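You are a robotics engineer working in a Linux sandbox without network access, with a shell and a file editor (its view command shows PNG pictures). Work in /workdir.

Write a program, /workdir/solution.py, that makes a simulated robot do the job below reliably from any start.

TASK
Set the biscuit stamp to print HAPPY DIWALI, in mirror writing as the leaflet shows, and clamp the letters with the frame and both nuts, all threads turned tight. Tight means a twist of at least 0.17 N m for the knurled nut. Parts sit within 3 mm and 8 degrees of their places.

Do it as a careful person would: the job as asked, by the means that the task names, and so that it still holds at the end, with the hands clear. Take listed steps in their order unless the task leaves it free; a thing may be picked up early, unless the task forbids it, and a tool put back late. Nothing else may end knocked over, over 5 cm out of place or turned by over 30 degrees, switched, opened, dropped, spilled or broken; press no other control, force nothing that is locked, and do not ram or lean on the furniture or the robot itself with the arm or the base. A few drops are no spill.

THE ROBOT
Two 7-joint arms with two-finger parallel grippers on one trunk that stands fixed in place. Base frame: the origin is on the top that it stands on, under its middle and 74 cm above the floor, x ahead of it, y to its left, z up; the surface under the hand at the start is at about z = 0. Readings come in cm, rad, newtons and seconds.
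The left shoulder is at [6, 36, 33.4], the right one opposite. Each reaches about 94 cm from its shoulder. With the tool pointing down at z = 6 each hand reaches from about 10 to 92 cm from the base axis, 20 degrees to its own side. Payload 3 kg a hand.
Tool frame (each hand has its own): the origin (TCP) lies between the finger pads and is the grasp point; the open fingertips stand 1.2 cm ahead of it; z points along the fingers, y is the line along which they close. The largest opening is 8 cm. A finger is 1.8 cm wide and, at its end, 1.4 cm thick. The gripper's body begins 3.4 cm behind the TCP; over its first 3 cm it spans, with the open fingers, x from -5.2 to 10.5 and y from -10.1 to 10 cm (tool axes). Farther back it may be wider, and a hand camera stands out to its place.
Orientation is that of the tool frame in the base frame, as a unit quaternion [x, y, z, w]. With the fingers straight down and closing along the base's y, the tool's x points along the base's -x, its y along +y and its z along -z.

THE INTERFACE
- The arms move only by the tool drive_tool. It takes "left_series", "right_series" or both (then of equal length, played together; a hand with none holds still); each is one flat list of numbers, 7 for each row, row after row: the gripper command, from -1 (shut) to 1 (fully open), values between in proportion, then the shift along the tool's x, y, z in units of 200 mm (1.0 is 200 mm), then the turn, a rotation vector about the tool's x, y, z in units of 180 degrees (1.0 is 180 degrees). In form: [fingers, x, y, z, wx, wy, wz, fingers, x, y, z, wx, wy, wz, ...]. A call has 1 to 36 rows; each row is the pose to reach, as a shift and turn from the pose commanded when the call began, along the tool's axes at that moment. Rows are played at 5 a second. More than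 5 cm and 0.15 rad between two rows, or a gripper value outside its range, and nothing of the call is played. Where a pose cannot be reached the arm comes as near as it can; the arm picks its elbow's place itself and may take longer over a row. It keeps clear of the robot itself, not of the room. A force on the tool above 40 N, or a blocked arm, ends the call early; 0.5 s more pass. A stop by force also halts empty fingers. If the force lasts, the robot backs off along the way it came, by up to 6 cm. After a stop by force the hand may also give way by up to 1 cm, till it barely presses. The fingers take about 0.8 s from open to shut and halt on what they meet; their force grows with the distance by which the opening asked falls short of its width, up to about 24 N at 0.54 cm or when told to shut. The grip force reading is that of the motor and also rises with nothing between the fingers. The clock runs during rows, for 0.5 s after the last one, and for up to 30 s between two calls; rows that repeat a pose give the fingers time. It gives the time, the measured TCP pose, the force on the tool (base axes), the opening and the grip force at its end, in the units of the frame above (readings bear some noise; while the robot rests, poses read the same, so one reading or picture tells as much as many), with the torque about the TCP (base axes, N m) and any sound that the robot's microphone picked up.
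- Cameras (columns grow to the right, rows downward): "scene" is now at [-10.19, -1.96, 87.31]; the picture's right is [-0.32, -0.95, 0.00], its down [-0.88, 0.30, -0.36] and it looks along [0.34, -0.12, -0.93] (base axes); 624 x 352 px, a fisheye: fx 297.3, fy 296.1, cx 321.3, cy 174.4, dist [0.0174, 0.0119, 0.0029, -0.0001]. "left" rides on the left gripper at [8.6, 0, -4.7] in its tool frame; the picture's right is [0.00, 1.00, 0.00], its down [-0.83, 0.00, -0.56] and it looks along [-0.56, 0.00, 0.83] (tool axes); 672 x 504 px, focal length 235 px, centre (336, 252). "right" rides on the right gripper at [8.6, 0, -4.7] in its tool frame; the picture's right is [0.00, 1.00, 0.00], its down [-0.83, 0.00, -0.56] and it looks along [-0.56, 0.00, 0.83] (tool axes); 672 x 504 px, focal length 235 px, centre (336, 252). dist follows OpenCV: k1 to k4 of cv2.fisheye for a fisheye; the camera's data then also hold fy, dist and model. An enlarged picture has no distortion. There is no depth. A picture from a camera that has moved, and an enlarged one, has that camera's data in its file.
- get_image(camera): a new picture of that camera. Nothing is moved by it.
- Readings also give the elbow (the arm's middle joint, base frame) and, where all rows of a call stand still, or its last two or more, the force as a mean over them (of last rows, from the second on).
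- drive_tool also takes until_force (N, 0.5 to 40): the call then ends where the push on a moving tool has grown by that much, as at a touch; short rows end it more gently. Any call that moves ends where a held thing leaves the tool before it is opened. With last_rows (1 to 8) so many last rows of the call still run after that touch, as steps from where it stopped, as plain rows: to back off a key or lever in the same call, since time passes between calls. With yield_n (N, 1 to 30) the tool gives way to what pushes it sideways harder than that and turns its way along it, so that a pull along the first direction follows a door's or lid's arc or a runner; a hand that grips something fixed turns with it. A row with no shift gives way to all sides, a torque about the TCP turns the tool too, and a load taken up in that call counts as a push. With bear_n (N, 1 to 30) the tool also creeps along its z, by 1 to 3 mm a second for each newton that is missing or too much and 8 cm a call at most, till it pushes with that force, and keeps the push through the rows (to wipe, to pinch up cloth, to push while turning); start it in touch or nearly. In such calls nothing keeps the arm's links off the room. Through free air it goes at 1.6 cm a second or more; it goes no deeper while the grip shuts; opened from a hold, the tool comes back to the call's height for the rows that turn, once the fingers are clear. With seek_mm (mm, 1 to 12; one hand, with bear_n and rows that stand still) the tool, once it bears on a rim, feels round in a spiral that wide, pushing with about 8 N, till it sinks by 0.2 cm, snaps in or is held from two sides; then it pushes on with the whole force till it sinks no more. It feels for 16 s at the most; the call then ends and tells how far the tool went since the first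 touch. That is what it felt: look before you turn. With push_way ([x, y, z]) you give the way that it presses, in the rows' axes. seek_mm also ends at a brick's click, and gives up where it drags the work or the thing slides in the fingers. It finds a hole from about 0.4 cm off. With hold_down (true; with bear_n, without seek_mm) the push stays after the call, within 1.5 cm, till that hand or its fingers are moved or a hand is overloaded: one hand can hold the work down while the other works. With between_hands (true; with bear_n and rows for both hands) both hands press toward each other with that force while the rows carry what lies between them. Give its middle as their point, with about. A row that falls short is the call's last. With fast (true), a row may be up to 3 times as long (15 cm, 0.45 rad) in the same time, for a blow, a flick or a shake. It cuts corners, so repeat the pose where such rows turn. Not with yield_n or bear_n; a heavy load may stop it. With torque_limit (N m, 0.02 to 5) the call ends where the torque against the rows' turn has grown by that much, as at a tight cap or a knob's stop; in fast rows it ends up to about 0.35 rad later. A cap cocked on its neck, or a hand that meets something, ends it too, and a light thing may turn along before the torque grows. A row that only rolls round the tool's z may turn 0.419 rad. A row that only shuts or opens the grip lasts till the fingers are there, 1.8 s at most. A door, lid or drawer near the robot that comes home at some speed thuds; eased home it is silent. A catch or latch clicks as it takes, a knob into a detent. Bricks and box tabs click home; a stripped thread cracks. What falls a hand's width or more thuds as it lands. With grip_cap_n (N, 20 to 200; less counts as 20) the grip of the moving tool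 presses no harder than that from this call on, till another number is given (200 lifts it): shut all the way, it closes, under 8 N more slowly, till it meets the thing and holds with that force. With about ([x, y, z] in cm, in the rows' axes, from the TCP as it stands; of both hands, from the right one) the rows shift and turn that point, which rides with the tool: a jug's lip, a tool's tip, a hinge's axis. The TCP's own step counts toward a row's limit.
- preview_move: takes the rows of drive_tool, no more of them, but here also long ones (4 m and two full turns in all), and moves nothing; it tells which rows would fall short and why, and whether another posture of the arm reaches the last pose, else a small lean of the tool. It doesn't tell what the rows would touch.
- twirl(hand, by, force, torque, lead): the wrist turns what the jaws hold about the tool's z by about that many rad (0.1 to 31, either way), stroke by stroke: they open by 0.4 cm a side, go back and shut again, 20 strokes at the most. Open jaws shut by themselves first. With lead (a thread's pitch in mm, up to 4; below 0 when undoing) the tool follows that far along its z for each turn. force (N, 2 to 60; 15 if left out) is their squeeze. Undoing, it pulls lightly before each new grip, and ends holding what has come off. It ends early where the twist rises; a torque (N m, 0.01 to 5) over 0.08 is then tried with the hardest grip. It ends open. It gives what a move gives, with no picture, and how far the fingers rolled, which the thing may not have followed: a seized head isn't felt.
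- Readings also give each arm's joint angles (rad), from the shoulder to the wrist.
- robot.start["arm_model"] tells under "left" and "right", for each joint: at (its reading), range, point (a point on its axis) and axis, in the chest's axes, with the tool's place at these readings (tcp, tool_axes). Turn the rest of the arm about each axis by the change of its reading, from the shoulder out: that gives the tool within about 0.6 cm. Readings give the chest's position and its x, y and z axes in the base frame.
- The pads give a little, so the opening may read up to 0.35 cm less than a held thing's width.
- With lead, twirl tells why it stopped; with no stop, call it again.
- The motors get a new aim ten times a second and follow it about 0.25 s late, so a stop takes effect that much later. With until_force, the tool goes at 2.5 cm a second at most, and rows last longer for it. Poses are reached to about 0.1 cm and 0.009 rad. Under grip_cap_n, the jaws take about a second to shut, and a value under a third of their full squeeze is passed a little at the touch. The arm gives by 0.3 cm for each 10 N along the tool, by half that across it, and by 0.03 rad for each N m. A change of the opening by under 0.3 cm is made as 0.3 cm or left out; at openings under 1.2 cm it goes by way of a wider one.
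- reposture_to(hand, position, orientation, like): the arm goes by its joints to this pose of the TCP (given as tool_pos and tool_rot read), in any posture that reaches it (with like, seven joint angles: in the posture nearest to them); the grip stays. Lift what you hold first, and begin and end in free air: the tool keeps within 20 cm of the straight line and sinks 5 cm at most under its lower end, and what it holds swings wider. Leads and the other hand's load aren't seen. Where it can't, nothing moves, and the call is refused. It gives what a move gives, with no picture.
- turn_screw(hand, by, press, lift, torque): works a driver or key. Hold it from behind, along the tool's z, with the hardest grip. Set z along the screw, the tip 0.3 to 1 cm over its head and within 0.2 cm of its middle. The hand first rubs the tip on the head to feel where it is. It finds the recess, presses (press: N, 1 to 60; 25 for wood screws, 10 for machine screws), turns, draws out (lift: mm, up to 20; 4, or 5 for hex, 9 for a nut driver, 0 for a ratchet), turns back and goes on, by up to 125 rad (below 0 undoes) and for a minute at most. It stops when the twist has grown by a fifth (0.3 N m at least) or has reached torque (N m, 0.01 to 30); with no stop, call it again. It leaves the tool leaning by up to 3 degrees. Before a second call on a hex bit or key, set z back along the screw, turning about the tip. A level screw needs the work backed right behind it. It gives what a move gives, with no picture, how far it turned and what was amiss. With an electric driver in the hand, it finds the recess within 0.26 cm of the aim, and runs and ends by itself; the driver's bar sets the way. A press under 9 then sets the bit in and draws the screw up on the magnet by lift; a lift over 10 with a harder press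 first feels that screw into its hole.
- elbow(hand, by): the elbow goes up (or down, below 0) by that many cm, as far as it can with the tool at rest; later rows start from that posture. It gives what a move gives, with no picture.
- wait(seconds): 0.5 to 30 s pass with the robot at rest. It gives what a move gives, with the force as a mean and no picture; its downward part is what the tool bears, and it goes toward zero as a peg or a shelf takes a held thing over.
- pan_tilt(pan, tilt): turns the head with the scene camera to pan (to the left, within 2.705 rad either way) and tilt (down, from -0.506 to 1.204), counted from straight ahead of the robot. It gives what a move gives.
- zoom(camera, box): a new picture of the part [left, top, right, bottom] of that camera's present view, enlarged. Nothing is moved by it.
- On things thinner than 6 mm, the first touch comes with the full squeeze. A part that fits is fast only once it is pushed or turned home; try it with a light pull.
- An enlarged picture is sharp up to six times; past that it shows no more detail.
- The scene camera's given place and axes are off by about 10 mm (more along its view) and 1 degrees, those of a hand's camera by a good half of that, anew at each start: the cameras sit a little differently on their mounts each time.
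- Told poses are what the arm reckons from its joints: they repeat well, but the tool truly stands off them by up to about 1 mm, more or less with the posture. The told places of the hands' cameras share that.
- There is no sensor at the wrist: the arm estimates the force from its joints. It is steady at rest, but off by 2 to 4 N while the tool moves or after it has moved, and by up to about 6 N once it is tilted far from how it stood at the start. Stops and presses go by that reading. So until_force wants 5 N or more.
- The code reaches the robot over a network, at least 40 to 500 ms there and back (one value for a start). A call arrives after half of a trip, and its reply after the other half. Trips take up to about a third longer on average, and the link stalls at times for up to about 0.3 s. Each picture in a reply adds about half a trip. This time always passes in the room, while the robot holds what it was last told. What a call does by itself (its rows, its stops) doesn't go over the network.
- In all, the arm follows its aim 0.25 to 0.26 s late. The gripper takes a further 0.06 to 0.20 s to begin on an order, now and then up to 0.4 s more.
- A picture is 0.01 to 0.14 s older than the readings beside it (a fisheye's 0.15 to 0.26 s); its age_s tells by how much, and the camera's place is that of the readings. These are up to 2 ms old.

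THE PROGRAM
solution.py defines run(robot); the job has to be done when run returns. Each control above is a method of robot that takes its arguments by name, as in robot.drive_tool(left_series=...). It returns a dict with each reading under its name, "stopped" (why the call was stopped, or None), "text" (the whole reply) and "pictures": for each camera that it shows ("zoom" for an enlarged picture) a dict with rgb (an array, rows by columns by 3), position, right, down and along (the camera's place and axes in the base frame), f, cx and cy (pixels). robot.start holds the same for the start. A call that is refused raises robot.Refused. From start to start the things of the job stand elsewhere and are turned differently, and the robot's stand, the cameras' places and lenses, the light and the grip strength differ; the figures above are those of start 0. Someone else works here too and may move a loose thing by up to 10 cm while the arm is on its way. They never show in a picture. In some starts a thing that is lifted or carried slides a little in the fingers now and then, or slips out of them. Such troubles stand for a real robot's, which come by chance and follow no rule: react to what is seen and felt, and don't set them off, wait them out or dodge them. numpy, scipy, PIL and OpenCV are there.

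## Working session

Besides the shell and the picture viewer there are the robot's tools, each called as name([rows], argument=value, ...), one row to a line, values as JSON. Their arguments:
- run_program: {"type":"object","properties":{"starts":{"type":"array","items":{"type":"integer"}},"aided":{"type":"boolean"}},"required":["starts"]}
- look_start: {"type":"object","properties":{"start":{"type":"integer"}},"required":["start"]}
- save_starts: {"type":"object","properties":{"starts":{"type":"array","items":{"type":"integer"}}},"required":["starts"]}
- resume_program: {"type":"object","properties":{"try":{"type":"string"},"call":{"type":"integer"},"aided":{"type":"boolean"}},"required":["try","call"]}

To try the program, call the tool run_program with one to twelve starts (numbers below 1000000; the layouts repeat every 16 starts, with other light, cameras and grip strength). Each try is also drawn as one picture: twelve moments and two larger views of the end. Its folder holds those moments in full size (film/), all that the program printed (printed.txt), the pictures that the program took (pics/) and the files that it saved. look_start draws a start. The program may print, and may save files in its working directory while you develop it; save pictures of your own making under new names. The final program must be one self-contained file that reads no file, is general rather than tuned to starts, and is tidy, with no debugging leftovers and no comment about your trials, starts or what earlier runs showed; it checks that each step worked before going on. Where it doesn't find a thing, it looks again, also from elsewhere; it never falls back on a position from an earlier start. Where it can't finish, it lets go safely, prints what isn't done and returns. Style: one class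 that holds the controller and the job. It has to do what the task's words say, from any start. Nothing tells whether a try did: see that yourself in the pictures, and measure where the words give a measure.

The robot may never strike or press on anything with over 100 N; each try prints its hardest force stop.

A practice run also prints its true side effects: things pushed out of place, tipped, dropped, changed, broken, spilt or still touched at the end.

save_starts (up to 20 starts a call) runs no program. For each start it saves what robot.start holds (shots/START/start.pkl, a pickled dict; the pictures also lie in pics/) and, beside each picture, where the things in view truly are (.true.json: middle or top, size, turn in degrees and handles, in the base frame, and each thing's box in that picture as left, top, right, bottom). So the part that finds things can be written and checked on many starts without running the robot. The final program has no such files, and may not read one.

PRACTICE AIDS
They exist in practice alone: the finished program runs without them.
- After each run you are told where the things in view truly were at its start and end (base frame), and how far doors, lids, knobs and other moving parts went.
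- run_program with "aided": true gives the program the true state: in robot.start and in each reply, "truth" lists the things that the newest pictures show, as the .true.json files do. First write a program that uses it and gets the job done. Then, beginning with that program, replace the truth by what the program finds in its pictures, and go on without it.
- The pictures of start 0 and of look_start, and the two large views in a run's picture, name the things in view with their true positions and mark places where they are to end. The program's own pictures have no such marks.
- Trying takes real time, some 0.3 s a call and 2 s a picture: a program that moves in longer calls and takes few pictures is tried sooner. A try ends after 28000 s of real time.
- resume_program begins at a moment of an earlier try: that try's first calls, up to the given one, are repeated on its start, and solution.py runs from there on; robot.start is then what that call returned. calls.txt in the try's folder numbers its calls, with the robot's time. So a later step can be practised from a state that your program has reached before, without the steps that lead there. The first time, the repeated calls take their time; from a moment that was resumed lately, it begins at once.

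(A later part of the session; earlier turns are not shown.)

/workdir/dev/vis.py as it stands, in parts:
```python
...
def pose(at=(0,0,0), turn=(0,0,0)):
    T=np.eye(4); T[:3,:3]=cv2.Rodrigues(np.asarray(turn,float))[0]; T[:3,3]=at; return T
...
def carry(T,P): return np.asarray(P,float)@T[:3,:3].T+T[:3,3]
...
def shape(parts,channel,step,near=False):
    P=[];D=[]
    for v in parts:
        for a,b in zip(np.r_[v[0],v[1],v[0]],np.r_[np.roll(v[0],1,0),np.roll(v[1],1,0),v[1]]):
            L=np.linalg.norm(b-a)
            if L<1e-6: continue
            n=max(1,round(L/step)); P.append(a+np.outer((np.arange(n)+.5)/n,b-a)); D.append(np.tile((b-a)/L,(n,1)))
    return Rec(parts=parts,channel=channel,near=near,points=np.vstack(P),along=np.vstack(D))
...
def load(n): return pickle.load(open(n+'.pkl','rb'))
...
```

```bash
cd /workdir; cat dev/src/a_geometry.py dev/src/b_robot.py
```

```text
"""Sets a biscuit stamp to print HAPPY DIWALI and clamps it with its frame and two nuts.

Lengths are in cm, angles in rad. A pose is a 4 x 4 matrix. A part is a convex prism,
given by its lower and its upper ring of corners.
"""
from itertools import product
from types import SimpleNamespace as Record

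import cv2
import numpy as np
from scipy.spatial.transform import Rotation

DEG = np.pi / 180
HANDS = ("left", "right")


# ---------------------------------------------------------------- geometry

def pose(at=(0, 0, 0), turn=(0, 0, 0)):
    out = np.eye(4)
    out[:3, :3] = cv2.Rodrigues(np.asarray(turn, float))[0]
    out[:3, 3] = at
    return out


def level(x, y, z=0.0, yaw=0.0):
    return pose((x, y, z), (0, 0, yaw))


def inverse(place):
    out = np.eye(4)
    out[:3, :3] = place[:3, :3].T
    out[:3, 3] = -place[:3, :3].T @ place[:3, 3]
    return out


def carry(place, points):
    return np.asarray(points, float) @ place[:3, :3].T + place[:3, 3]


def raised(place, height):
    return pose((0, 0, height)) @ place


def yaw_of(place):
    return np.arctan2(place[1, 0], place[0, 0])


def tilt_of(place):
    return np.arccos(np.clip(place[2, 2], -1, 1))


def turn_between(one, other):
    return Rotation.from_matrix(one[:3, :3].T @ other[:3, :3]).as_rotvec()


def apart(one, other):
    """Distance and angle between two poses."""
    return np.linalg.norm(one[:3, 3] - other[:3, 3]), np.linalg.norm(turn_between(one, other))


def fingers_down(yaw, pitch=0.0):
    """A tool that points down with its camera toward yaw; a positive pitch lifts the camera."""
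    return level(0, 0, 0, yaw) @ pose(turn=(np.pi, 0, 0)) @ pose(turn=(0, pitch, 0))


def prism(outline, low, high):
    return np.stack([np.c_[outline, np.full(len(outline), z)] for z in (low, high)])


def slab(half_x, half_y, low, high, x=0.0, y=0.0):
    corners = np.array([(-1, -1), (1, -1), (1, 1), (-1, 1)]) * (half_x, half_y) + (x, y)
    return prism(corners, low, high)


def disc(radius, low, high, x=0.0, y=0.0, sides=24):
    angles = np.arange(sides) * 2 * np.pi / sides
    return prism(np.c_[x + radius * np.cos(angles), y + radius * np.sin(angles)], low, high)


def skin(part, step):
    """Points spread over the faces of a four-sided part."""
    sides = part[0, 1] - part[0, 0], part[0, 3] - part[0, 0], part[1, 0] - part[0, 0]
    ticks = [np.linspace(0, 1, int(np.linalg.norm(side) / step) + 2) for side in sides]
    grid = np.array([p for p in product(*ticks) if min(p) == 0 or max(p) == 1])
    return part[0, 0] + grid @ np.array(sides)


def boxes(place, parts, rounding=0.0):
    """Obstacles, one row each: middle, axes, half sizes and the radius of the edges."""
    low = np.array([part.min((0, 1)) for part in parts])
    high = np.array([part.max((0, 1)) for part in parts])
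    return np.c_[carry(place, (low + high) / 2), np.tile(place[:3, :3].ravel(), (len(parts), 1)),
                 np.maximum((high - low) / 2 - rounding, 0), np.full(len(parts), rounding)]


def ball_boxes(balls):
    return np.c_[balls[:, :3], np.tile(np.eye(3).ravel(), (len(balls), 1)),
                 np.zeros((len(balls), 3)), balls[:, 3]]


def gap(balls, obstacles, enough=3.0):
    """Room between each set of balls (..., n, xyzr) and the obstacles, up to enough."""
    flat = balls.reshape(-1, 4)
    room = np.full(len(flat), float(enough))
    axes = obstacles[:, 3:12].reshape(-1, 3, 3)
    extent = np.einsum("nij,nj->ni", abs(axes), obstacles[:, 12:15]) + obstacles[:, 15:] + enough
    low, high = flat[:, :3] - flat[:, 3:], flat[:, :3] + flat[:, 3:]
    near = ((obstacles[:, :3] + extent > low.min(0)) & (obstacles[:, :3] - extent < high.max(0)))
    for k in np.flatnonzero(near.all(1)):
        beyond = abs((flat[:, :3] - obstacles[k, :3]) @ axes[k]) - obstacles[k, 12:15]
        outside = np.maximum(beyond, 0)
        distance = np.sqrt(np.einsum("ij,ij->i", outside, outside))
        inside = distance == 0
        distance[inside] = beyond[inside].max(1)
        room = np.minimum(room, distance - obstacles[k, 15] - flat[:, 3])
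    return room.reshape(balls.shape[:-1]).min(-1)


def with_radius(points, radius):
    return np.c_[points, np.full(len(points), radius)]


def carry_balls(place, balls):
    return np.c_[carry(place, balls[:, :3]), balls[:, 3]]


# ---------------------------------------------------------------- the robot's build

UPPER_ARM = np.array([8.25, 0, 31.6])
FOREARM = np.array([-8.25, 0, 38.4])
WRIST = np.array([-8.8, 0, 20.7])
FINGERTIP = 1.2
FINGER_HALF_WIDTH = 0.9

# Balls (x, y, z, radius) that cover the links: shoulder, upper arm, both halves of the
# forearm, wrist and flange.
LINK_BALLS = [np.array(balls, float) for balls in (
    [(0, -7, 0, 6.5), (0, 7, 0, 6.5), (0, 0, 0, 6.5), (0, -2.5, -7, 6.3), (0, 0, -14, 6)],
    [(0, 0, 8, 6.5), (0, 0, 14, 6), (0, 0, 20, 6), (3, 1.5, 26, 6.3), (8.25, -5.3, 31.6, 6.3),
     (8.25, 5.3, 31.6, 6.3), (8.25, 0, 31.6, 6.3)],
    [(-5, -1.5, 5.5, 6.3), (-8.25, 0, 11, 6), (-8.25, 0, 16, 5.8)],
    [(0, 3.5, -19, 4.5), (0, 7, -14, 3.5), (0, 8.5, -9.5, 3.5), (0, 8.5, -5, 4), (0, 8, 0, 5.2),
     (0, 4, 0, 5.2)],
    [(0, 0, 0, 5.5), (-4.4, 0, 0, 5), (-8.8, 0, -3.5, 5), (-8.8, 0, 2, 4.8)],
    [(0, 0, -13, 4.7), (0, -6, -12.5, 3), (0, 6, -12.5, 3)])]
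ARM_FOOT = [slab(7, 7, 0, 14), slab(5.5, 9.5, 0, 5, x=-10), slab(5, 6.5, 0, 12, x=-9)]
MAST = [slab(2.5, 2.5, 0, 45), slab(9, 5, 40, 95, x=-7)]
MAST_FOOT = [slab(4.3, 4.3, -5, 9)]
HAND_BODY = [slab(2.2, 10.1, -5.5, -3.6), slab(3.2, 10.2, -10, -5.5),
             slab(4.25, 2.4, -7.5, -3.6, x=6.25), slab(1.1, 3, -8.5, -4.5, x=-4.1)]


def finger_parts(opening):
    parts = []
    for side in (1, -1):
        shank = slab(1.0, 0.7, -3.6, -0.9, y=side * (opening / 2 + 1.0))
        shank[0, :, 1] += side * 1.0
        parts += [slab(FINGER_HALF_WIDTH, 0.7, -0.9, FINGERTIP, y=side * (opening / 2 + 0.7)),
                  shank]
    return parts


BODY_BALLS = with_radius(np.vstack([skin(part, 1.8) for part in HAND_BODY]), 0.4)
FINGER_BALLS = with_radius(np.vstack([skin(part, step) for part, step in
                                      zip(finger_parts(0)[:2], (0.4, 1.1))]), 0.0)


def hand_balls(opening):
    finger = FINGER_BALLS + (0, opening / 2, 0, 0)
    return np.vstack([finger, finger * (1, -1, 1, 1), BODY_BALLS])


def rough_hand_balls(opening):
    y = opening / 2
    return np.array([(0, k * 3.5, -6.8, 3.7) for k in range(-2, 3)] + [
        (5.5, 0, -5.5, 2.8), (8.4, 0, -5.5, 3.0), (-3.5, 0, -6.5, 2.5), (0, y + 0.7, 0.1, 1.4),
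        (0, -y - 0.7, 0.1, 1.4), (0, y + 1.5, -2.3, 1.3), (0, -y - 1.5, -2.3, 1.3)])


def spin(axis, angles):
    """Rotation matrices about y (axis 1) or z (axis 2)."""
    i, j = (axis + 1) % 3, (axis + 2) % 3
    out = np.zeros(np.shape(angles) + (3, 3))
    out[..., axis, axis] = 1
    out[..., i, i] = out[..., j, j] = np.cos(angles)
    out[..., j, i] = np.sin(angles)
    out[..., i, j] = -out[..., j, i]
    return out


def link_frames(arm, joints):
    """Axes and origin of each link in LINK_BALLS, for rows of joint angles."""
    q = (np.atleast_2d(joints) * arm.signs).T
    turret = spin(2, q[0])
    upper = turret @ spin(1, q[1]) @ spin(2, q[2])
    fore = upper @ spin(1, q[3])
    roll = fore @ spin(2, q[4])
    bend = roll @ spin(1, q[5])
    shoulder = np.tile(arm.shoulder, (q.shape[1], 1))
    elbow = shoulder + upper @ UPPER_ARM
    wrist = elbow + fore @ FOREARM
    return [(turret, shoulder), (upper, shoulder), (fore, elbow), (roll, wrist), (bend, wrist),
            (bend @ spin(2, q[6]), wrist + bend @ WRIST)]


def riding(frame, balls):
    axes, origin = frame
    points = balls[:, :3] @ axes.transpose(0, 2, 1) + origin[:, None]
    return np.concatenate([points, np.broadcast_to(balls[:, 3:], points.shape[:2] + (1,))], 2)


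def arm_balls(arm, frames, links=range(6)):
    return np.concatenate([riding(frames[k], LINK_BALLS[k] * (1, arm.signs[0], 1, 1))
                           for k in links], 1)


def solve_arm(arm, tool):
    """Joint angles that put the tool there, for a sweep of the last joint."""
    q7 = np.arange(*arm.limits[6], 0.04) * arm.signs[6]
    bend = tool[:3, :3] @ spin(2, -q7)
    span = np.einsum("nji,nj->ni", bend, tool[:3, 3] - bend @ WRIST - arm.shoulder)
    upper, fore = np.linalg.norm(UPPER_ARM), np.linalg.norm(FOREARM)
    straight = np.arctan2(UPPER_ARM[0], UPPER_ARM[2]) - np.arctan2(FOREARM[0], FOREARM[2])
    with np.errstate(invalid="ignore"):
        q4 = straight + np.arccos(((span ** 2).sum(1) - upper ** 2 - fore ** 2) / (2 * upper * fore))
        along = (spin(1, -q4) @ UPPER_ARM + FOREARM)
        swing = np.arccos(along[:, 2] / np.hypot(span[:, 0], span[:, 2]))
    found = []
    for side in (1, -1):
        q6 = np.arctan2(-span[:, 0], span[:, 2]) + side * swing
        seen = np.einsum("nij,nj->ni", spin(1, q6), span) * np.sign(along[:, :1])
        q5 = np.arctan2(-seen[:, 1], seen[:, 0])
        m = bend @ spin(1, -q6) @ spin(2, -q5) @ spin(1, -q4)
        for s in (1, -1):
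            found.append(np.c_[np.arctan2(s * m[:, 1, 2], s * m[:, 0, 2]),
                               s * np.arccos(np.clip(m[:, 2, 2], -1, 1)),
                               np.arctan2(s * m[:, 2, 1], -s * m[:, 2, 0]), q4, q5, q6, q7])
    joints = np.vstack(found) * arm.signs
    joints = joints[np.isfinite(joints).all(1)]
    joints = (joints - arm.limits[:, 0]) % (2 * np.pi) + arm.limits[:, 0]
    return joints[limit_room(arm, joints) > 0.03]


def limit_room(arm, joints):
    return np.minimum(joints - arm.limits[:, 0], arm.limits[:, 1] - joints).min(-1)


def tool_of(arm, joints):
    axes, origin = link_frames(arm, joints)[-1]
    out = pose(origin[0])
    out[:3, :3] = axes[0]
    return out


def awkwardness(arm, joints):
    """Low for a posture with the elbow up and every joint well inside its range."""
    tight = np.maximum(0.35 - limit_room(arm, joints), 0)
    return 0.25 * (joints[..., 2] ** 2 + joints[..., 4] ** 2) + 25 * tight ** 2
```

```bash
cd /workdir; cat dev/src/e_motion.py; cat dev/vis.py
```

```text
class Stamper:
    """The controller and the job. A step that goes wrong raises RuntimeError."""

    def __init__(self, robot):
        self.robot = robot
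        self.readings = robot.start
        self.arms = []
        for name in HANDS:
            model = robot.start["arm_model"][name]
            arm = Record(name=name, limits=np.array(model["range"]), load=None, opening=8.0,
                         shoulder=np.add(model["point"][1], robot.start["chest position"]),
                         signs=np.resize([np.sign(model["axis"][0][2]), 1], 7), parked=False)
            arm.aim = self.tool(arm)
            self.arms.append(arm)
        self.mounts = {name: np.eye(4) for name in (*HANDS, "scene")}
        self.whites = {}
        self.block = self.leaflet = None
        self.trays, self.things, self.seated, self.tight = [], [], {}, set()
        self.walls = np.array([[0, -52], [68, 60]], float)
        self.clutter = np.zeros((0, 16))

    # ------------------------------------------------------------ readings

    def read(self, arm, what):
        return np.array(self.readings[f"{arm.name}_{what}"], float)

    def tool(self, arm):
        return pose(self.read(arm, "tool_pos"),
                    Rotation.from_quat(self.read(arm, "tool_rot")).as_rotvec())

    def joints(self, arm):
        return self.read(arm, "joint angles")

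    def width(self, arm):
        return float(self.read(arm, "gripper_width"))

    def other(self, arm):
        return self.arms[arm is self.arms[0]]

    # ------------------------------------------------------------ short moves

    def drive(self, arm, rows, **options):
        """Plays (opening, pose) rows and tells whether the call was stopped."""
        series = []
        for opening, goal in rows:
            series += [opening / 4 - 1, *(inverse(arm.aim) @ goal)[:3, 3] / 20,
                       *turn_between(arm.aim, goal) / np.pi]
        self.readings = self.robot.drive_tool(
            **{f"{arm.name}_series": [float(value) for value in series]}, **options)
        arm.opening, arm.aim = rows[-1]
        arm.parked = False
        stopped = self.readings["stopped"]
        distance, angle = apart(arm.aim, self.tool(arm))
        if stopped or distance > 0.6 or angle > 0.05:
            arm.aim = self.tool(arm)
            if not stopped:
                raise RuntimeError(f"the {arm.name} hand fell short of its aim")
        if arm.load and self.width(arm) < 0.3:
            self.lose(arm)
        return bool(stopped)

    def line(self, arm, goal, opening, step):
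        distance, angle = apart(arm.aim, goal)
        count = int(min(max(distance / step, angle / 0.1), 32)) + 1
        shift, turn = goal[:3, 3] - arm.aim[:3, 3], turn_between(arm.aim, goal)
        opening = arm.opening if opening is None else opening
        return [(opening, pose(shift * k / count) @ arm.aim @ pose(turn=turn * k / count))
                for k in range(1, count + 1)]

    def move(self, arm, goal, opening=None, step=1.5, rest=1):
        rows = self.line(arm, goal, opening, step)
        if self.drive(arm, rows + rows[-1:] * rest):
            raise RuntimeError(f"the {arm.name} hand was stopped: {self.readings['stopped']}")

    def feel(self, arm, goal, step=0.45, force=7.0):
        """Goes toward the goal and tells whether it touched something on the way."""
        return self.drive(arm, self.line(arm, goal, None, step), until_force=force)

    def set_fingers(self, arm, opening):
        self.drive(arm, [(opening, arm.aim)])

    def true_up(self, arm, goal):
        """The aim that brings the tool to the goal, given how it now misses its aim."""
        miss = arm.aim[:3, 3] - self.tool(arm)[:3, 3]
        return pose(miss) @ goal @ pose(turn=turn_between(self.tool(arm), arm.aim))

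    # ------------------------------------------------------------ obstacles

    def body_balls(self, arm, joints=None):
        frames = link_frames(arm, self.joints(arm) if joints is None else joints)
        return np.vstack([arm_balls(arm, frames)[0],
                          riding(frames[-1], rough_hand_balls(arm.opening))[0]])

    def tall_obstacles(self):
        (_, right), (front, left) = self.walls
        found = [boxes(np.eye(4), [slab(50, 150, 0, 150, x=front + 50),
                                   slab(150, 50, 0, 150, y=right - 50),
                                   slab(150, 50, 0, 150, y=left + 50), slab(150, 150, -50, 0)]),
                 boxes(np.eye(4), MAST, 2), boxes(np.eye(4), MAST_FOOT, 4), self.clutter]
        if self.leaflet is not None:
            found += [boxes(self.leaflet @ leaf, [LEAF]) for leaf in LEAVES]
        return np.vstack(found)

    def low_obstacles(self, without=()):
        found = [boxes(level(*arm.shoulder[:2]), ARM_FOOT, 2) for arm in self.arms]
        found += [boxes(tray.place, tray.solids) for tray in self.trays]
        if self.block is not None:
            found.append(boxes(self.block, BLOCK_SOLIDS))
        for thing in self.things:
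            if not any(thing is left_out for left_out in without):
                found.append(boxes(thing.place, SOLIDS[thing.kind]))
        for (kind, _), place in self.seated.items():
            found.append(boxes(self.block @ place, SOLIDS[kind]))
        return np.vstack(found)

    def obstacles(self, without=()):
        return np.vstack([self.tall_obstacles(), self.low_obstacles(without)])

    def room_for_arm(self, arm, joints, obstacles, beside, opening=None):
        """Room around the links in each posture; with an opening, around the hand as well."""
        frames = link_frames(arm, joints)
        hand = rough_hand_balls(opening or 3.0)
        if arm.load and opening is not None:
            hand = np.vstack([hand, carry_balls(arm.load.held, OUTSIDES[arm.load.kind])])
        hand = riding(frames[-1], hand)
        links = arm_balls(arm, frames, range(1, 6))
        whole = np.concatenate([links, hand], 1)
        room = np.minimum(gap(links if opening is None else whole, obstacles),
                          gap(whole, ball_boxes(beside)))
        outer = np.concatenate([arm_balls(arm, frames, (4, 5)), hand], 1)[:, :, None]
        inner = arm_balls(arm, frames, (0, 1))[:, None]
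        own = np.linalg.norm(outer[..., :3] - inner[..., :3], axis=3) - outer[..., 3] - inner[..., 3]
        return np.minimum(room, own.min((1, 2)))

    # ------------------------------------------------------------ long moves

    def posture(self, arm, stops, obstacles, beside=None):
        """The best posture from which the tool can go through these poses, or None."""
        if beside is None:
            beside = self.body_balls(self.other(arm), self.other(arm).rest)
        chain, cost = None, 0
        for stop in stops:
            joints = solve_arm(arm, stop)
            if not len(joints):
                return None
            if chain is None:
                chain = first = joints[np.argsort(awkwardness(arm, joints))[:160:2]]
                cost = 0.08 * abs(first - self.joints(arm)).sum(1)
            else:
                roll = turn_between(tool_of(arm, chain[0]), stop)[2] * arm.signs[6]
                steps = abs(chain[:, None] + np.eye(7)[6] * roll - joints) * (0.3, 1, 0.3, 1, 1, 1, 2)
                chain = joints[steps.sum(2).argmin(1)]
                cost = cost + np.where(steps.max(2).min(1) < 0.45, 0, np.inf)
            room = self.room_for_arm(arm, chain, obstacles, beside)
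            cost = cost + np.where(room > 1.0, awkwardness(arm, chain) + 0.3 * (3 - room),
                                   np.inf) / len(stops)
            if not np.isfinite(cost).any():
                return None
        return Record(arm=arm, stops=stops, joints=first[cost.argmin()], cost=cost.min())

    def route(self, arm, goal, refused):
        """Postures to pass on the way to the goal, each leg a straight line of the joints."""
        obstacles, beside = self.obstacles(), self.body_balls(self.other(arm))
        opening = self.width(arm)

        def free(one, two):
            share = np.linspace(0, 1, 8 + int(abs(two - one).max() * 14))[:, None]
            joints = one + share * (two - one)
            room = self.room_for_arm(arm, joints, obstacles, beside, opening)
            path = link_frames(arm, joints)[-1][1]
            needed = np.minimum(np.minimum(room[0] + 8 * share, room[-1] + 8 * (1 - share)) - 0.2, 1.8)
            return ((room >= needed[:, 0]).all() and (tuple(one.round(1)), tuple(two)) not in refused
                    and np.linalg.norm(path - path[0] - share * (path[-1] - path[0]), axis=1).max() < 17
                    and path[:, 2].min() > min(path[0, 2], path[-1, 2]) - 4)

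        nodes = [self.joints(arm), goal]
        if free(*nodes):
            return [goal]
        for end, shift in product(nodes[:2], ((0, 0, 5), (0, 0, 14), (-6, 0, 10), (8, 0, 8))):
            joints = solve_arm(arm, pose(shift) @ tool_of(arm, end))
            if len(joints):
                nodes.append(joints[abs(joints - end).sum(1).argmin()])
        for x, y, yaw in product((30, 40), (8, 28), (60, 180, 300)):
            via = level(x, y * np.sign(arm.shoulder[1]), 24) @ fingers_down(yaw * DEG)
            found = self.posture(arm, [via], obstacles, beside)
            nodes += [found.joints] if found else []
        nodes = nodes[:2] + [node for node in nodes[2:] + [arm.rest]
                             if self.room_for_arm(arm, node, obstacles, beside, opening)[0] > 1]
        fringe, reached = [(0.0, 0.0, [0])], set()
        while fringe:
            fringe.sort(key=lambda entry: -entry[0])
            _, cost, path = fringe.pop()
            if path[-1] in reached or len(path) > 1 and not free(nodes[path[-2]], nodes[path[-1]]):
                continue
            if path[-1] == 1:
                return [nodes[k] for k in path[1:]]
            reached.add(path[-1])
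            for k in set(range(len(nodes))) - reached:
                far = cost + 1 + abs(nodes[k] - nodes[path[-1]]).max()
                fringe.append((far + abs(nodes[k] - goal).max(), far, path + [k]))
        raise RuntimeError(f"no free way for the {arm.name} arm")

    def swing(self, arm, goal):
        refused = set()
        while len(refused) < 6:
            for joints in self.route(arm, goal, refused):
                tool = tool_of(arm, joints)
                try:
                    self.readings = self.robot.reposture_to(
                        hand=arm.name, position=tool[:3, 3].tolist(), like=joints.tolist(),
                        orientation=Rotation.from_matrix(tool[:3, :3]).as_quat().tolist())
                except self.robot.Refused:
                    refused.add((tuple(self.joints(arm).round(1)), tuple(joints)))
                    break
                arm.aim, arm.parked = self.tool(arm) if self.readings["stopped"] else tool, False
                if arm.load and self.width(arm) < 0.3:
                    self.lose(arm)
                if self.readings["stopped"]:
                    raise RuntimeError(f"the {arm.name} arm was stopped: {self.readings['stopped']}")
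            else:
                return
        raise RuntimeError(f"the {arm.name} arm can't get there")

    def park(self, arm):
        if not arm.parked:
            self.swing(arm, arm.rest)
            arm.parked = True

    def travel(self, plan):
        """Brings the planned arm to its first stop, with the other arm out of the way."""
        self.park(self.other(plan.arm))
        self.swing(plan.arm, plan.joints)

    def rise(self):
        """Takes both hands straight up and back, before anything is known of the table."""
        for arm in self.arms:
            rest = level(40, arm.shoulder[1], 38) @ fingers_down(np.pi)
            joints = solve_arm(arm, rest)
            arm.rest = joints[awkwardness(arm, joints).argmin()]
            self.move(arm, raised(arm.aim, max(38 - arm.aim[2, 3], 0)), step=4, rest=0)
            self.move(arm, level(40, *arm.aim[1:3, 3]) @ pose(turn=turn_between(np.eye(4), arm.aim)),
                      step=4, rest=0)
        for arm in self.arms:
            self.park(arm)
import numpy as np, cv2, pickle
from types import SimpleNamespace as Rec
from scipy.spatial.transform import Rotation

def pose(at=(0,0,0), turn=(0,0,0)):
    T=np.eye(4); T[:3,:3]=cv2.Rodrigues(np.asarray(turn,float))[0]; T[:3,3]=at; return T
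def inv(T):
    out=np.eye(4); out[:3,:3]=T[:3,:3].T; out[:3,3]=-T[:3,:3].T@T[:3,3]; return out
def carry(T,P): return np.asarray(P,float)@T[:3,:3].T+T[:3,3]
def nudge(T,x):
    out=pose(T[:3,3]+x[:3],x[3:6]); out[:3,:3]=out[:3,:3]@T[:3,:3]; return out
def prism(o,z0,z1): 
    o=np.asarray(o,float); return np.stack([np.c_[o,np.full(len(o),z)] for z in (z0,z1)])
def box(x0,x1,y0,y1,z0,z1): return prism([(x0,y0),(x1,y0),(x1,y1),(x0,y1)],z0,z1)
def slab(hx,hy,z0,z1,x=0,y=0): return box(x-hx,x+hx,y-hy,y+hy,z0,z1)
def disc(r,z0,z1,x=0,y=0,n=24):
    a=np.arange(n)*2*np.pi/n; return prism(np.c_[x+r*np.cos(a),y+r*np.sin(a)],z0,z1)
def shape(parts,channel,step,near=False):
    P=[];D=[]
    for v in parts:
        for a,b in zip(np.r_[v[0],v[1],v[0]],np.r_[np.roll(v[0],1,0),np.roll(v[1],1,0),v[1]]):
            L=np.linalg.norm(b-a)
            if L<1e-6: continue
            n=max(1,round(L/step)); P.append(a+np.outer((np.arange(n)+.5)/n,b-a)); D.append(np.tile((b-a)/L,(n,1)))
    return Rec(parts=parts,channel=channel,near=near,points=np.vstack(P),along=np.vstack(D))
def project(view,P):
    return P[...,:2]/np.maximum(P[...,2:],0.3)*view.f+view.centre
def paint(view,parts,T,mask=None):
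    if mask is None: mask=np.zeros(view.size,np.uint8)
    for v in parts:
        P=carry(T,v.reshape(-1,3))
        if P[:,2].max()>0.5: cv2.fillConvexPoly(mask,cv2.convexHull(np.round(project(view,P)*16).astype(np.int32)),1,shift=4)
    return mask
def sample(img,uv,mode=cv2.INTER_LINEAR):
    uv=uv.astype(np.float32); return cv2.remap(img,uv[...,0],uv[...,1],mode,borderMode=cv2.BORDER_REPLICATE)
def mkview(p,white=None):
    rgb=cv2.GaussianBlur(p['rgb'].astype(np.float32),(0,0),0.8); L=np.log(rgb+6)
    a=L[...,0]-L[...,1]; b=L[...,2]-L[...,1]
    if white is None: white=np.median(a),np.median(b)
    a=a-white[0]; b=b-white[1]
    T=np.eye(4); T[:3,:3]=Rotation.from_matrix(np.c_[p['right'],p['down'],p['along']]).as_matrix(); T[:3,3]=p['position']
    return Rec(rgb=p['rgb'],f=p['f'],centre=np.array([p['cx'],p['cy']])-0.5,size=a.shape,pose=T,told=T,a=a,b=b,red=a+b,teal=-a,wood=-b,brass=-b,any=L,light=L[...,1].copy(),dark=-L[...,1],hidden=np.zeros(a.shape,np.uint8))
def outline(view,sh,T,reach):
    P=carry(T,sh.points); uv=project(view,P); t=project(view,P+0.01*sh.along@T[:3,:3].T)-uv
    n=np.c_[t[:,1],-t[:,0]]/np.maximum(np.linalg.norm(t,axis=1,keepdims=True),1e-9)
    mask=paint(view,sh.parts,T)
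    side=sample(mask,uv[:,None]+n[:,None]*np.array([-1.8,1.8])[:,None],cv2.INTER_NEAREST).astype(int)
    n*=np.where(side[:,0]>side[:,1],1,-1)[:,None]
    keep=(side[:,0]!=side[:,1])&(P[:,2]>1)&(uv>3).all(1)&(uv<np.array(view.size[::-1])-4).all(1)
    if sh.near: keep&=(np.cross(sh.along,[0,0,1])*(inv(T)[:3,3]-sh.points)).sum(1)>0.3
    keep&=sample(view.hidden,uv[None],cv2.INTER_NEAREST)[0]==0
    outline.keep=keep; pts,uv,n=sh.points[keep],uv[keep],n[keep]
    if not len(pts): return pts,n,np.zeros(0),np.zeros(0)
    s=np.arange(-reach-1,reach+2.)
    tang=np.c_[-n[:,1],n[:,0]]
    prof=sum(sample(getattr(view,sh.channel),uv[:,None]+k*tang[:,None]+n[:,None]*s[:,None]) for k in(-1.5,0,1.5))/3
    g=(prof[:,:-2]-prof[:,2:])/2
    if g.ndim==3: g=np.linalg.norm(g,axis=2)/1.7
    g=np.maximum(g,0)
    w=g*np.exp(-0.5*(s[1:-1]/reach)**2)
    k=np.clip(w.argmax(1),1,g.shape[1]-2); r=np.arange(len(k))
    lo,mid,hi=g[r,k-1],g[r,k],g[r,k+1]
    off=s[1:-1][k]+np.clip(0.5*(lo-hi)/np.minimum(lo-2*mid+hi,-1e-6),-1,1)
    return pts,n,(uv*n).sum(1)+off,np.clip((mid-0.008)/0.025,0,1)
def fit(views,shapes,place,sigma,reaches,x=None):
    sigma=np.asarray(sigma,float); x=np.zeros(len(sigma)) if x is None else x.copy()
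    for reach in reaches:
        found=[(v,outline(v,s,place(x,v),reach)) for v in views for s in shapes]
        w0=np.concatenate([e[3] for _,e in found])
        def miss(x): return np.concatenate([(project(v,carry(place(x,v),p))*n).sum(1)-d for v,(p,n,d,_) in found])
        if len(w0)<8: return x,0.0
        r=miss(x); J=np.stack([(miss(x+e*sigma*0.01)-r)/0.01 for e in np.eye(len(x))],1); u=np.zeros(len(x))
        scale=max(0.5,reach/6)
        for k in (3,2,1,1,1):
            w=w0/(1+((r+J@u)/(k*scale))**2)/(2*scale)**2
            u=np.linalg.solve(J.T@(J*w[:,None])+np.eye(len(x)),-J.T@(w*r)-x/sigma)
        x=x+u*sigma; r=r+J@u
    fit.last=(found,r)
    return x,float(np.mean(w0*(abs(r)<1.5)))
def draw(view,items,scale=1):
    im=cv2.resize(view.rgb,None,fx=scale,fy=scale,interpolation=cv2.INTER_CUBIC)
    for sh,T in items:
        p,n,d,w=outline(view,sh,T,3)
        for u,ww in zip(project(view,carry(T,p)),w):
            cv2.circle(im,tuple(np.round(((u+.5)*scale-.5)*8).astype(int)),6,(0,255,0) if ww>.5 else (255,0,255),-1,cv2.LINE_AA,3)
    return im
def load(n): return pickle.load(open(n+'.pkl','rb'))
MOUNT=np.eye(4); _a=np.radians(34.11)
MOUNT[:3,:3]=np.c_[[0,1,0],[-np.cos(_a),0,-np.sin(_a)],[-np.sin(_a),0,np.cos(_a)]]; MOUNT[:3,3]=[8.6,0,-4.7]
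```

```bash
cd /workdir; cat dev/cal0.py dev/mont.py dev/ortho.py; echo ------; cat dev/exp7.py; ls runs/016_start0
```

```text
import sys; sys.path.insert(0,'dev')
from vis import *
np.set_printoptions(precision=3,suppress=True,linewidth=170)
SL=[(( 2-i)*1.76,2.2) for i in range(5)]+[((2.5-i)*1.76,-2.2) for i in range(6)]
TOP=2.4
BLOCK=shape([slab(8.8,4.6,0.0,TOP)],'wood',0.25)
RIMS=shape([slab(.8,1.25,TOP,TOP,x,y) for x,y in SL],'dark',0.4,near=True)
def calib(s,h):
    D=[load(f'data/{s}/{h}{k}') for k in range(3)]
    B=[t for t in D[1]['truth'] if t['name']=='stamp block'][0]
    B0=pose([*B['centre'][:2],0],[0,0,np.radians(B['yaw'])])
    V=[mkview(d['pic'],(-.13,-.1)) for d in D]
    place=lambda x,v: inv(v.told@pose(x[6:9],x[9:12]))@nudge(B0,x[:6])
    sg=[.3,.3,.05,.002,.002,.02,.5,.5,.5,.015,.015,.015]
    x,q=fit(V,[BLOCK],place,sg,[40,30,16,8])
    x,q=fit(V,[BLOCK,RIMS],place,sg,[6,4,3,3],x)
    return x,q,V,place
if __name__=='__main__':
  for s in range(16):
    for h in('left','right'):
        x,q,V,place=calib(s,h); print(s,h,x[:3],x[5].round(4),x[6:9],x[9:],round(q,2),np.median(abs(fit.last[1])).round(2))
        if (s,h)==(12,'right'): cv2.imwrite('/tmp/a.png',np.hstack([draw(v,[(BLOCK,place(x,v)),(RIMS,place(x,v))]) for v in V])[...,::-1])
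import sys,pickle,numpy as np
from PIL import Image,ImageDraw
def load(n):
    if n.endswith('.png') or n.endswith('.jpg'): return Image.open(n).convert('RGB')
    return Image.fromarray(pickle.load(open(n+'.pkl','rb'))['pic']['rgb'])
out=sys.argv[1]; cols=int(sys.argv[2]); ims=[load(n) for n in sys.argv[3:]]
w=max(i.width for i in ims); h=max(i.height for i in ims)
W=Image.new('RGB',(w*cols,h*((len(ims)+cols-1)//cols)))
for k,i in enumerate(ims):
    ImageDraw.Draw(i).text((3,3),sys.argv[3+k][-30:],fill=(255,255,0))
    W.paste(i,((k%cols)*w,(k//cols)*h))
W.save(out)
import pickle,numpy as np,cv2,sys
def proj(p,P):
    v=P-p['position']; z=v@p['along']
    return p['cx']+p['f']*(v@p['right'])/z,p['cy']+p['f']*(v@p['down'])/z
def ortho(s,S=9,z=0):
    X,Y=np.meshgrid(np.arange(66,2,-1/S),np.arange(54,-54,-1/S),indexing='ij'); P=np.stack([X,Y,0*X+z],-1)
    out=np.zeros(X.shape+(3,),np.uint8); best=np.zeros(X.shape)
    for i in range(2):
        for j in range(4):
            p=pickle.load(open(f'/workdir/data/{s}/s{i}{j}.pkl','rb'))['pic']
            u,v=proj(p,P); h,w=p['rgb'].shape[:2]
            m=np.minimum(np.minimum(u,w-1-u),np.minimum(v,h-1-v))
            im=cv2.remap(cv2.GaussianBlur(p['rgb'],(0,0),0.7),u.astype('f4'),v.astype('f4'),cv2.INTER_LINEAR)
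            k=m>best; out[k]=im[k]; best[k]=m[k]
    cv2.putText(out,str(s),(5,25),0,0.9,(255,255,0),2)
    return out
if __name__=='__main__':
    for k in range(4):
        ims=[ortho(s) for s in range(4*k,4*k+4)]
        cv2.imwrite(f'/tmp/o{k}.png',np.vstack([np.hstack(ims[:2]),np.hstack(ims[2:])])[...,::-1])
------
import pickle,time
def run(robot):
    np.set_printoptions(precision=3,suppress=True,linewidth=170)
    c=Stamper(robot); c.leaflet=level(62.1,-1.2); c.block=level(38.3,-1.8,0,-np.pi/2); L,R=c.arms
    robot.pan_tilt(pan=0,tilt=1.0); c.rise(); print('t',c.readings['time_s'])
    def save(name,o,cam): pickle.dump({'pic':o['pictures'][cam],'truth':o.get('truth'),'read':{k:v for k,v in c.readings.items() if k not in('pictures','truth')}},open(name+'.pkl','wb'))
    def go(arm,*stops):
        t=time.time(); p=c.posture(arm,list(stops),c.obstacles())
        if p is None: print('no posture'); return False
        t1=time.time(); c.travel(p); print(arm.name,'cost %.2f cpu %.2f'%(p.cost,t1-t),p.joints,c.joints(arm)-p.joints,c.readings['time_s']); return True
    def shoot(arm,P,name,z=6):
        v=carry(inverse(c.tool(arm)@MOUNT),P); u,w=336+235*v[0]/v[2],252+235*v[1]/v[2]
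        save(name,robot.zoom(camera=arm.name,box=[int(u-336/z),int(w-252/z),int(u+336/z),int(w+252/z)]),'zoom')
    a=np.radians(34.25); MOUNT=np.eye(4); MOUNT[:3,:3]=np.c_[[0,1,0],[-np.cos(a),0,-np.sin(a)],[-np.sin(a),0,np.cos(a)]]; MOUNT[:3,3]=[8.6,0,-4.77]
    save('s',robot.get_image(camera='scene'),'scene')
    for n,arm,P in (('H',L,(37.4,29.3,2.6)),('A',L,(37.4,24.1,2.6)),('P',L,(30.5,22.1,2.6)),('E',L,(43.6,29.3,2.6)),('I',L,(47,28.2,2.6)),('Y',R,(36,-21.6,2.6)),('T',R,(36,-26,2.6)),('D',R,(26.2,-4.2,2.2)),('W',R,(23,-15.3,2.2)),('L',R,(25,-38,2.2))):
        T=fingers_down((70 if arm is R else -70)*DEG,25*DEG); T[:3,3]=np.array(P)+(0,0,16)-T[:3,:3]@[8.6,0,-4.77]
        if go(arm,T): c.move(arm,arm.aim); shoot(arm,P,'L'+n,z=4)
    for k,T in enumerate((level(30,-5,25)@fingers_down(20*DEG,-25*DEG),level(25,-18,14)@fingers_down(-45*DEG,-10*DEG))):
        if go(R,T): c.move(R,R.aim); save(f'm{k}',robot.get_image(camera='right'),'right')
    go(L,level(25,20,14)@fingers_down(45*DEG,-10*DEG)); save('m2',robot.get_image(camera='left'),'left')
    L.opening=0
    for yaw,pitch in ((0,-35),(0,-45),(180,45),(180,55),(180,65)):
        for arm,xy in((L,(16,3)),(R,(16,3)),):
            yy=yaw+(90 if arm is L else -90)
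            hi=level(*xy,10)@fingers_down(yy*DEG,pitch*DEG); lo=raised(hi,-9.5)
            if go(arm,hi,raised(hi,-6)):
                c.move(arm,hi,opening=0); c.feel(arm,lo,force=6); print('touch',yy,pitch,c.read(arm,'tool_pos'),c.read(arm,'torque'),c.joints(arm),c.readings['stopped']); c.move(arm,hi); break
LA.pkl
LD.pkl
LE.pkl
LH.pkl
LI.pkl
LY.pkl
calls.txt
film
film.png
m0.pkl
m1.pkl
m2.pkl
pics
printed.txt
s.pkl
solution.py
```

```bash
cd /workdir; python dev/mont.py /tmp/m.png 3 runs/016_start0/LH runs/016_start0/LA runs/016_start0/LE runs/016_start0/LI runs/016_start0/LY runs/016_start0/LD; python dev/mont.py /tmp/m2.png 3 runs/016_start0/m0 runs/016_start0/m1 runs/016_start0/m2
```

```text
(no output)
```

View /tmp/m.png

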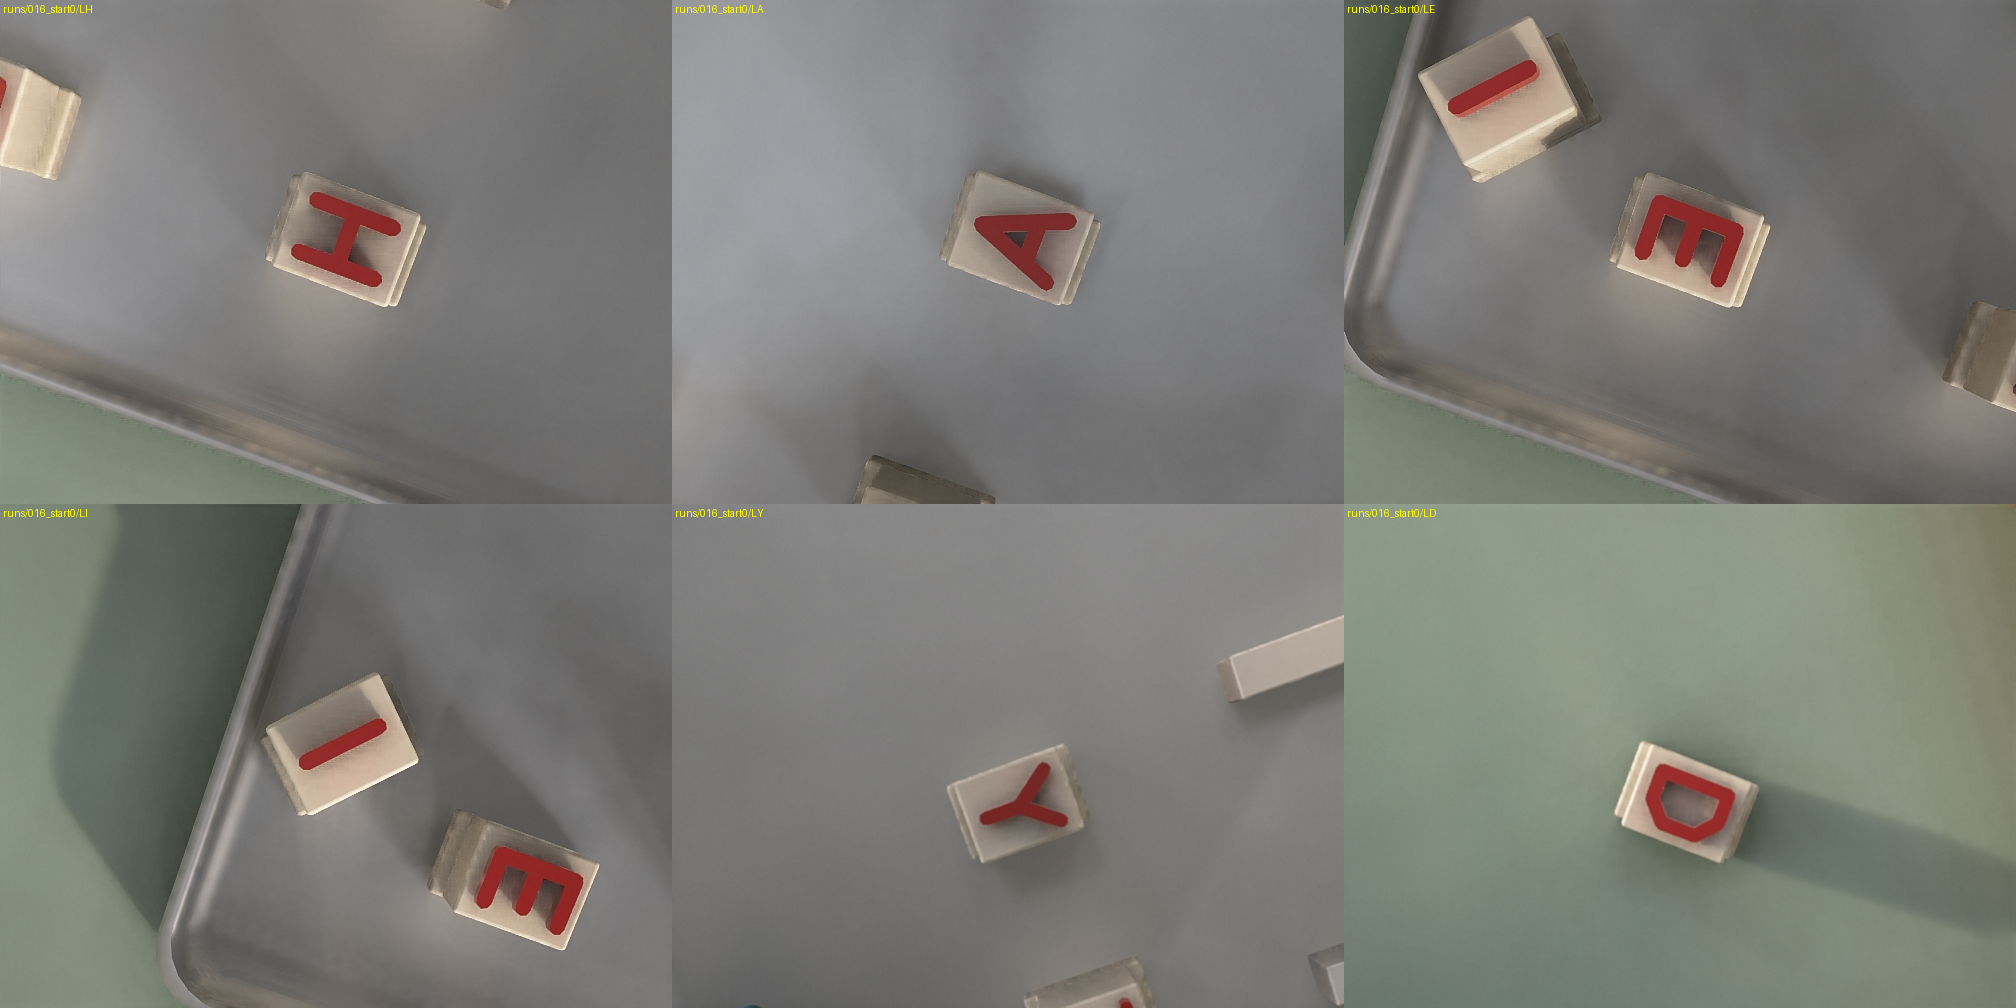

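View /tmp/m2.png

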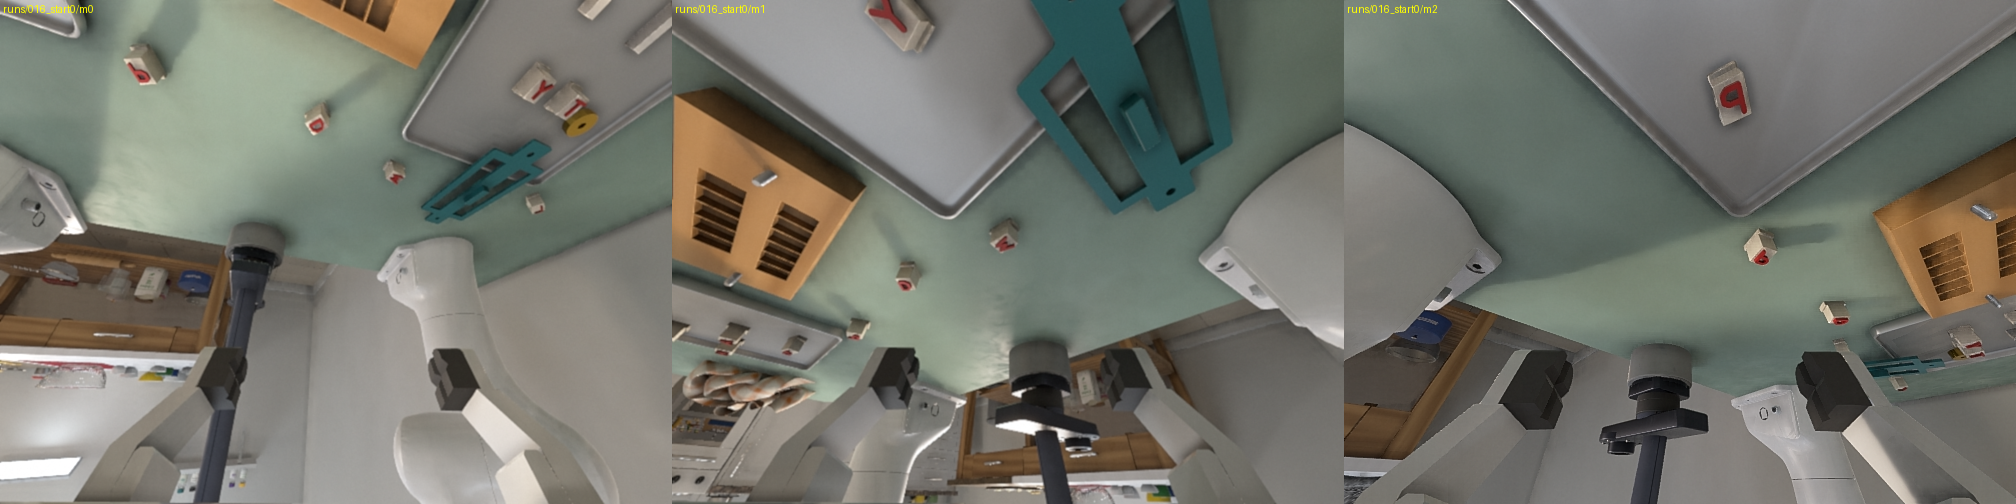

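```bash
cd /workdir; cat > /tmp/t.py <<'EOF'
import sys; sys.path.insert(0,'dev')
from vis import *
import glob
# rectified letters using truth yaw, centre by red blob bbox
def rect(p,c,yaw,z,S=120,half=1.3):
    g=np.arange(-half,half,1/S); X,Y=np.meshgrid(g,-g)
    T=pose([c[0],c[1],z],[0,0,yaw]); P=carry(T,np.stack([X,Y,0*X],-1))
    v=P-p['position']; zz=v@p['along']; u=p['cx']-.5+p['f']*(v@p['right'])/zz; w=p['cy']-.5+p['f']*(v@p['down'])/zz
    return cv2.remap(p['rgb'],u.astype('f4'),w.astype('f4'),cv2.INTER_CUBIC),(u.min()>0 and w.min()>0 and u.max()<p['rgb'].shape[1] and w.max()<p['rgb'].shape[0]),p['f']/zz.mean(),np.degrees(np.arccos(-(v/np.linalg.norm(v,axis=-1,keepdims=True))[...,2].mean()))
best={}
for n in glob.glob('data/*/*.pkl')+glob.glob('runs/0*/*.pkl'):
    try: d=load(n[:-4])
    except Exception as e: continue
    if not isinstance(d,dict) or not d.get('truth') or 'pic' not in d: continue
    for t in d['truth']:
        if 'letter' in t['name'] or 'tile' in t['name']:
            if t.get('tilt',0)>3: continue
            c=np.array(t['centre']); 
            if c[2]>4: continue
            v=c-d['pic']['position']; zz=v@d['pic']['along']
            if zz<3: continue
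            u=d['pic']['cx']+d['pic']['f']*(v@d['pic']['right'])/zz; w=d['pic']['cy']+d['pic']['f']*(v@d['pic']['down'])/zz
            h_,w_=d['pic']['rgb'].shape[:2]
            if not(40<u<w_-40 and 40<w<h_-40): continue
            sc=d['pic']['f']/zz*(-v[2]/np.linalg.norm(v))**2
            best.setdefault(t['name'],[]).append((sc,n,t))
for k in sorted(best):
    best[k].sort(key=lambda e:-e[0]); print(k,[(round(e[0],1),e[1]) for e in best[k][:3]],best[k][0][2])
EOF
python /tmp/t.py
```

```text
letter a tile [(np.float64(55.9), 'runs/016_start0/LA.pkl'), (np.float64(15.2), 'data/4/s01.pkl'), (np.float64(15.2), 'runs/006_start4/s01.pkl')] {'name': 'letter a tile', 'centre': [37.4, 24.1, 1.6], 'size': [1.5, 2.4, 2.4], 'yaw': -90.0, 'tilt': 0, 'foot_top_z': [0.4, 2.8]}
letter d tile [(np.float64(71.4), 'runs/003_start0/d2.pkl'), (np.float64(56.0), 'runs/016_start0/LD.pkl'), (np.float64(27.9), 'runs/003_start0/d1.pkl')] {'name': 'letter d tile', 'centre': [26.2, -4.2, 1.2], 'size': [1.5, 2.4, 2.4], 'yaw': 49.0, 'tilt': 0, 'foot_top_z': [0.0, 2.4]}
letter e tile [(np.float64(56.0), 'runs/016_start0/LE.pkl'), (np.float64(52.4), 'runs/016_start0/LI.pkl'), (np.float64(12.0), 'data/14/s11.pkl')] {'name': 'letter e tile', 'centre': [43.6, 29.3, 1.6], 'size': [1.5, 2.4, 2.4], 'yaw': -90.0, 'tilt': 0, 'foot_top_z': [0.4, 2.8]}
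letter h tile [(np.float64(56.0), 'runs/016_start0/LH.pkl'), (np.float64(13.5), 'data/11/s11.pkl'), (np.float64(13.5), 'runs/007_start11/s11.pkl')] {'name': 'letter h tile', 'centre': [37.4, 29.3, 1.6], 'size': [1.5, 2.4, 2.4], 'yaw': -90.0, 'tilt': 0, 'foot_top_z': [0.4, 2.8]}
letter i tile [(np.float64(56.0), 'runs/016_start0/LI.pkl'), (np.float64(54.8), 'runs/016_start0/LE.pkl'), (np.float64(17.2), 'data/12/s02.pkl')] {'name': 'letter i tile', 'centre': [47.0, 28.2, 1.6], 'size': [1.5, 2.4, 2.4], 'yaw': 136.0, 'tilt': 0, 'foot_top_z': [0.4, 2.8]}
letter l tile [(np.float64(15.2), 'data/3/s01.pkl'), (np.float64(15.2), 'data/3/s02.pkl'), (np.float64(15.2), 'runs/006_start3/s01.pkl')] {'name': 'letter l tile', 'centre': [20.5, 1.4, 1.2], 'size': [1.5, 2.4, 2.4], 'yaw': -131.0, 'tilt': 0, 'foot_top_z': [0.0, 2.4]}
letter p tile [(np.float64(16.5), 'data/2/s01.pkl'), (np.float64(16.5), 'runs/006_start2/s01.pkl'), (np.float64(16.4), 'data/1/s01.pkl')] {'name': 'letter p tile', 'centre': [9.6, 19.8, 1.2], 'size': [1.5, 2.4, 2.4], 'yaw': -71.0, 'tilt': 0, 'foot_top_z': [0.0, 2.4]}
letter t tile [(np.float64(41.0), 'runs/003_start0/n1.pkl'), (np.float64(20.5), 'runs/003_start0/g1.pkl'), (np.float64(20.2), 'runs/010_start0/n3.pkl')] {'name': 'letter t tile', 'centre': [36.0, -26.0, 1.6], 'size': [1.5, 2.4, 2.4], 'yaw': -90.0, 'tilt': 0, 'foot_top_z': [0.4, 2.8]}
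letter tray [(np.float64(53.1), 'runs/016_start0/LA.pkl'), (np.float64(12.9), 'data/13/s11.pkl'), (np.float64(12.9), 'runs/007_start13/s11.pkl')] {'name': 'letter tray', 'centre': [37.4, 24.1, 0.7], 'size': [18.5, 23.0, 1.4], 'yaw': -90.0, 'tilt': 0, 'foot_top_z': [0.0, 1.4]}
letter w tile [(np.float64(17.7), 'data/7/s02.pkl'), (np.float64(17.7), 'runs/006_start7/s02.pkl'), (np.float64(16.3), 'data/10/s01.pkl')] {'name': 'letter w tile', 'centre': [7.0, -6.9, 1.2], 'size': [1.5, 2.4, 2.4], 'yaw': 142.0, 'tilt': 0, 'foot_top_z': [0.0, 2.4]}
letter y tile [(np.float64(56.1), 'runs/016_start0/LY.pkl'), (np.float64(31.7), 'runs/008_start0/t0.pkl'), (np.float64(26.4), 'runs/008_start0/t6.pkl')] {'name': 'letter y tile', 'centre': [36.0, -21.6, 1.6], 'size': [1.5, 2.4, 2.4], 'yaw': -90.0, 'tilt': 0, 'foot_top_z': [0.4, 2.8]}
```

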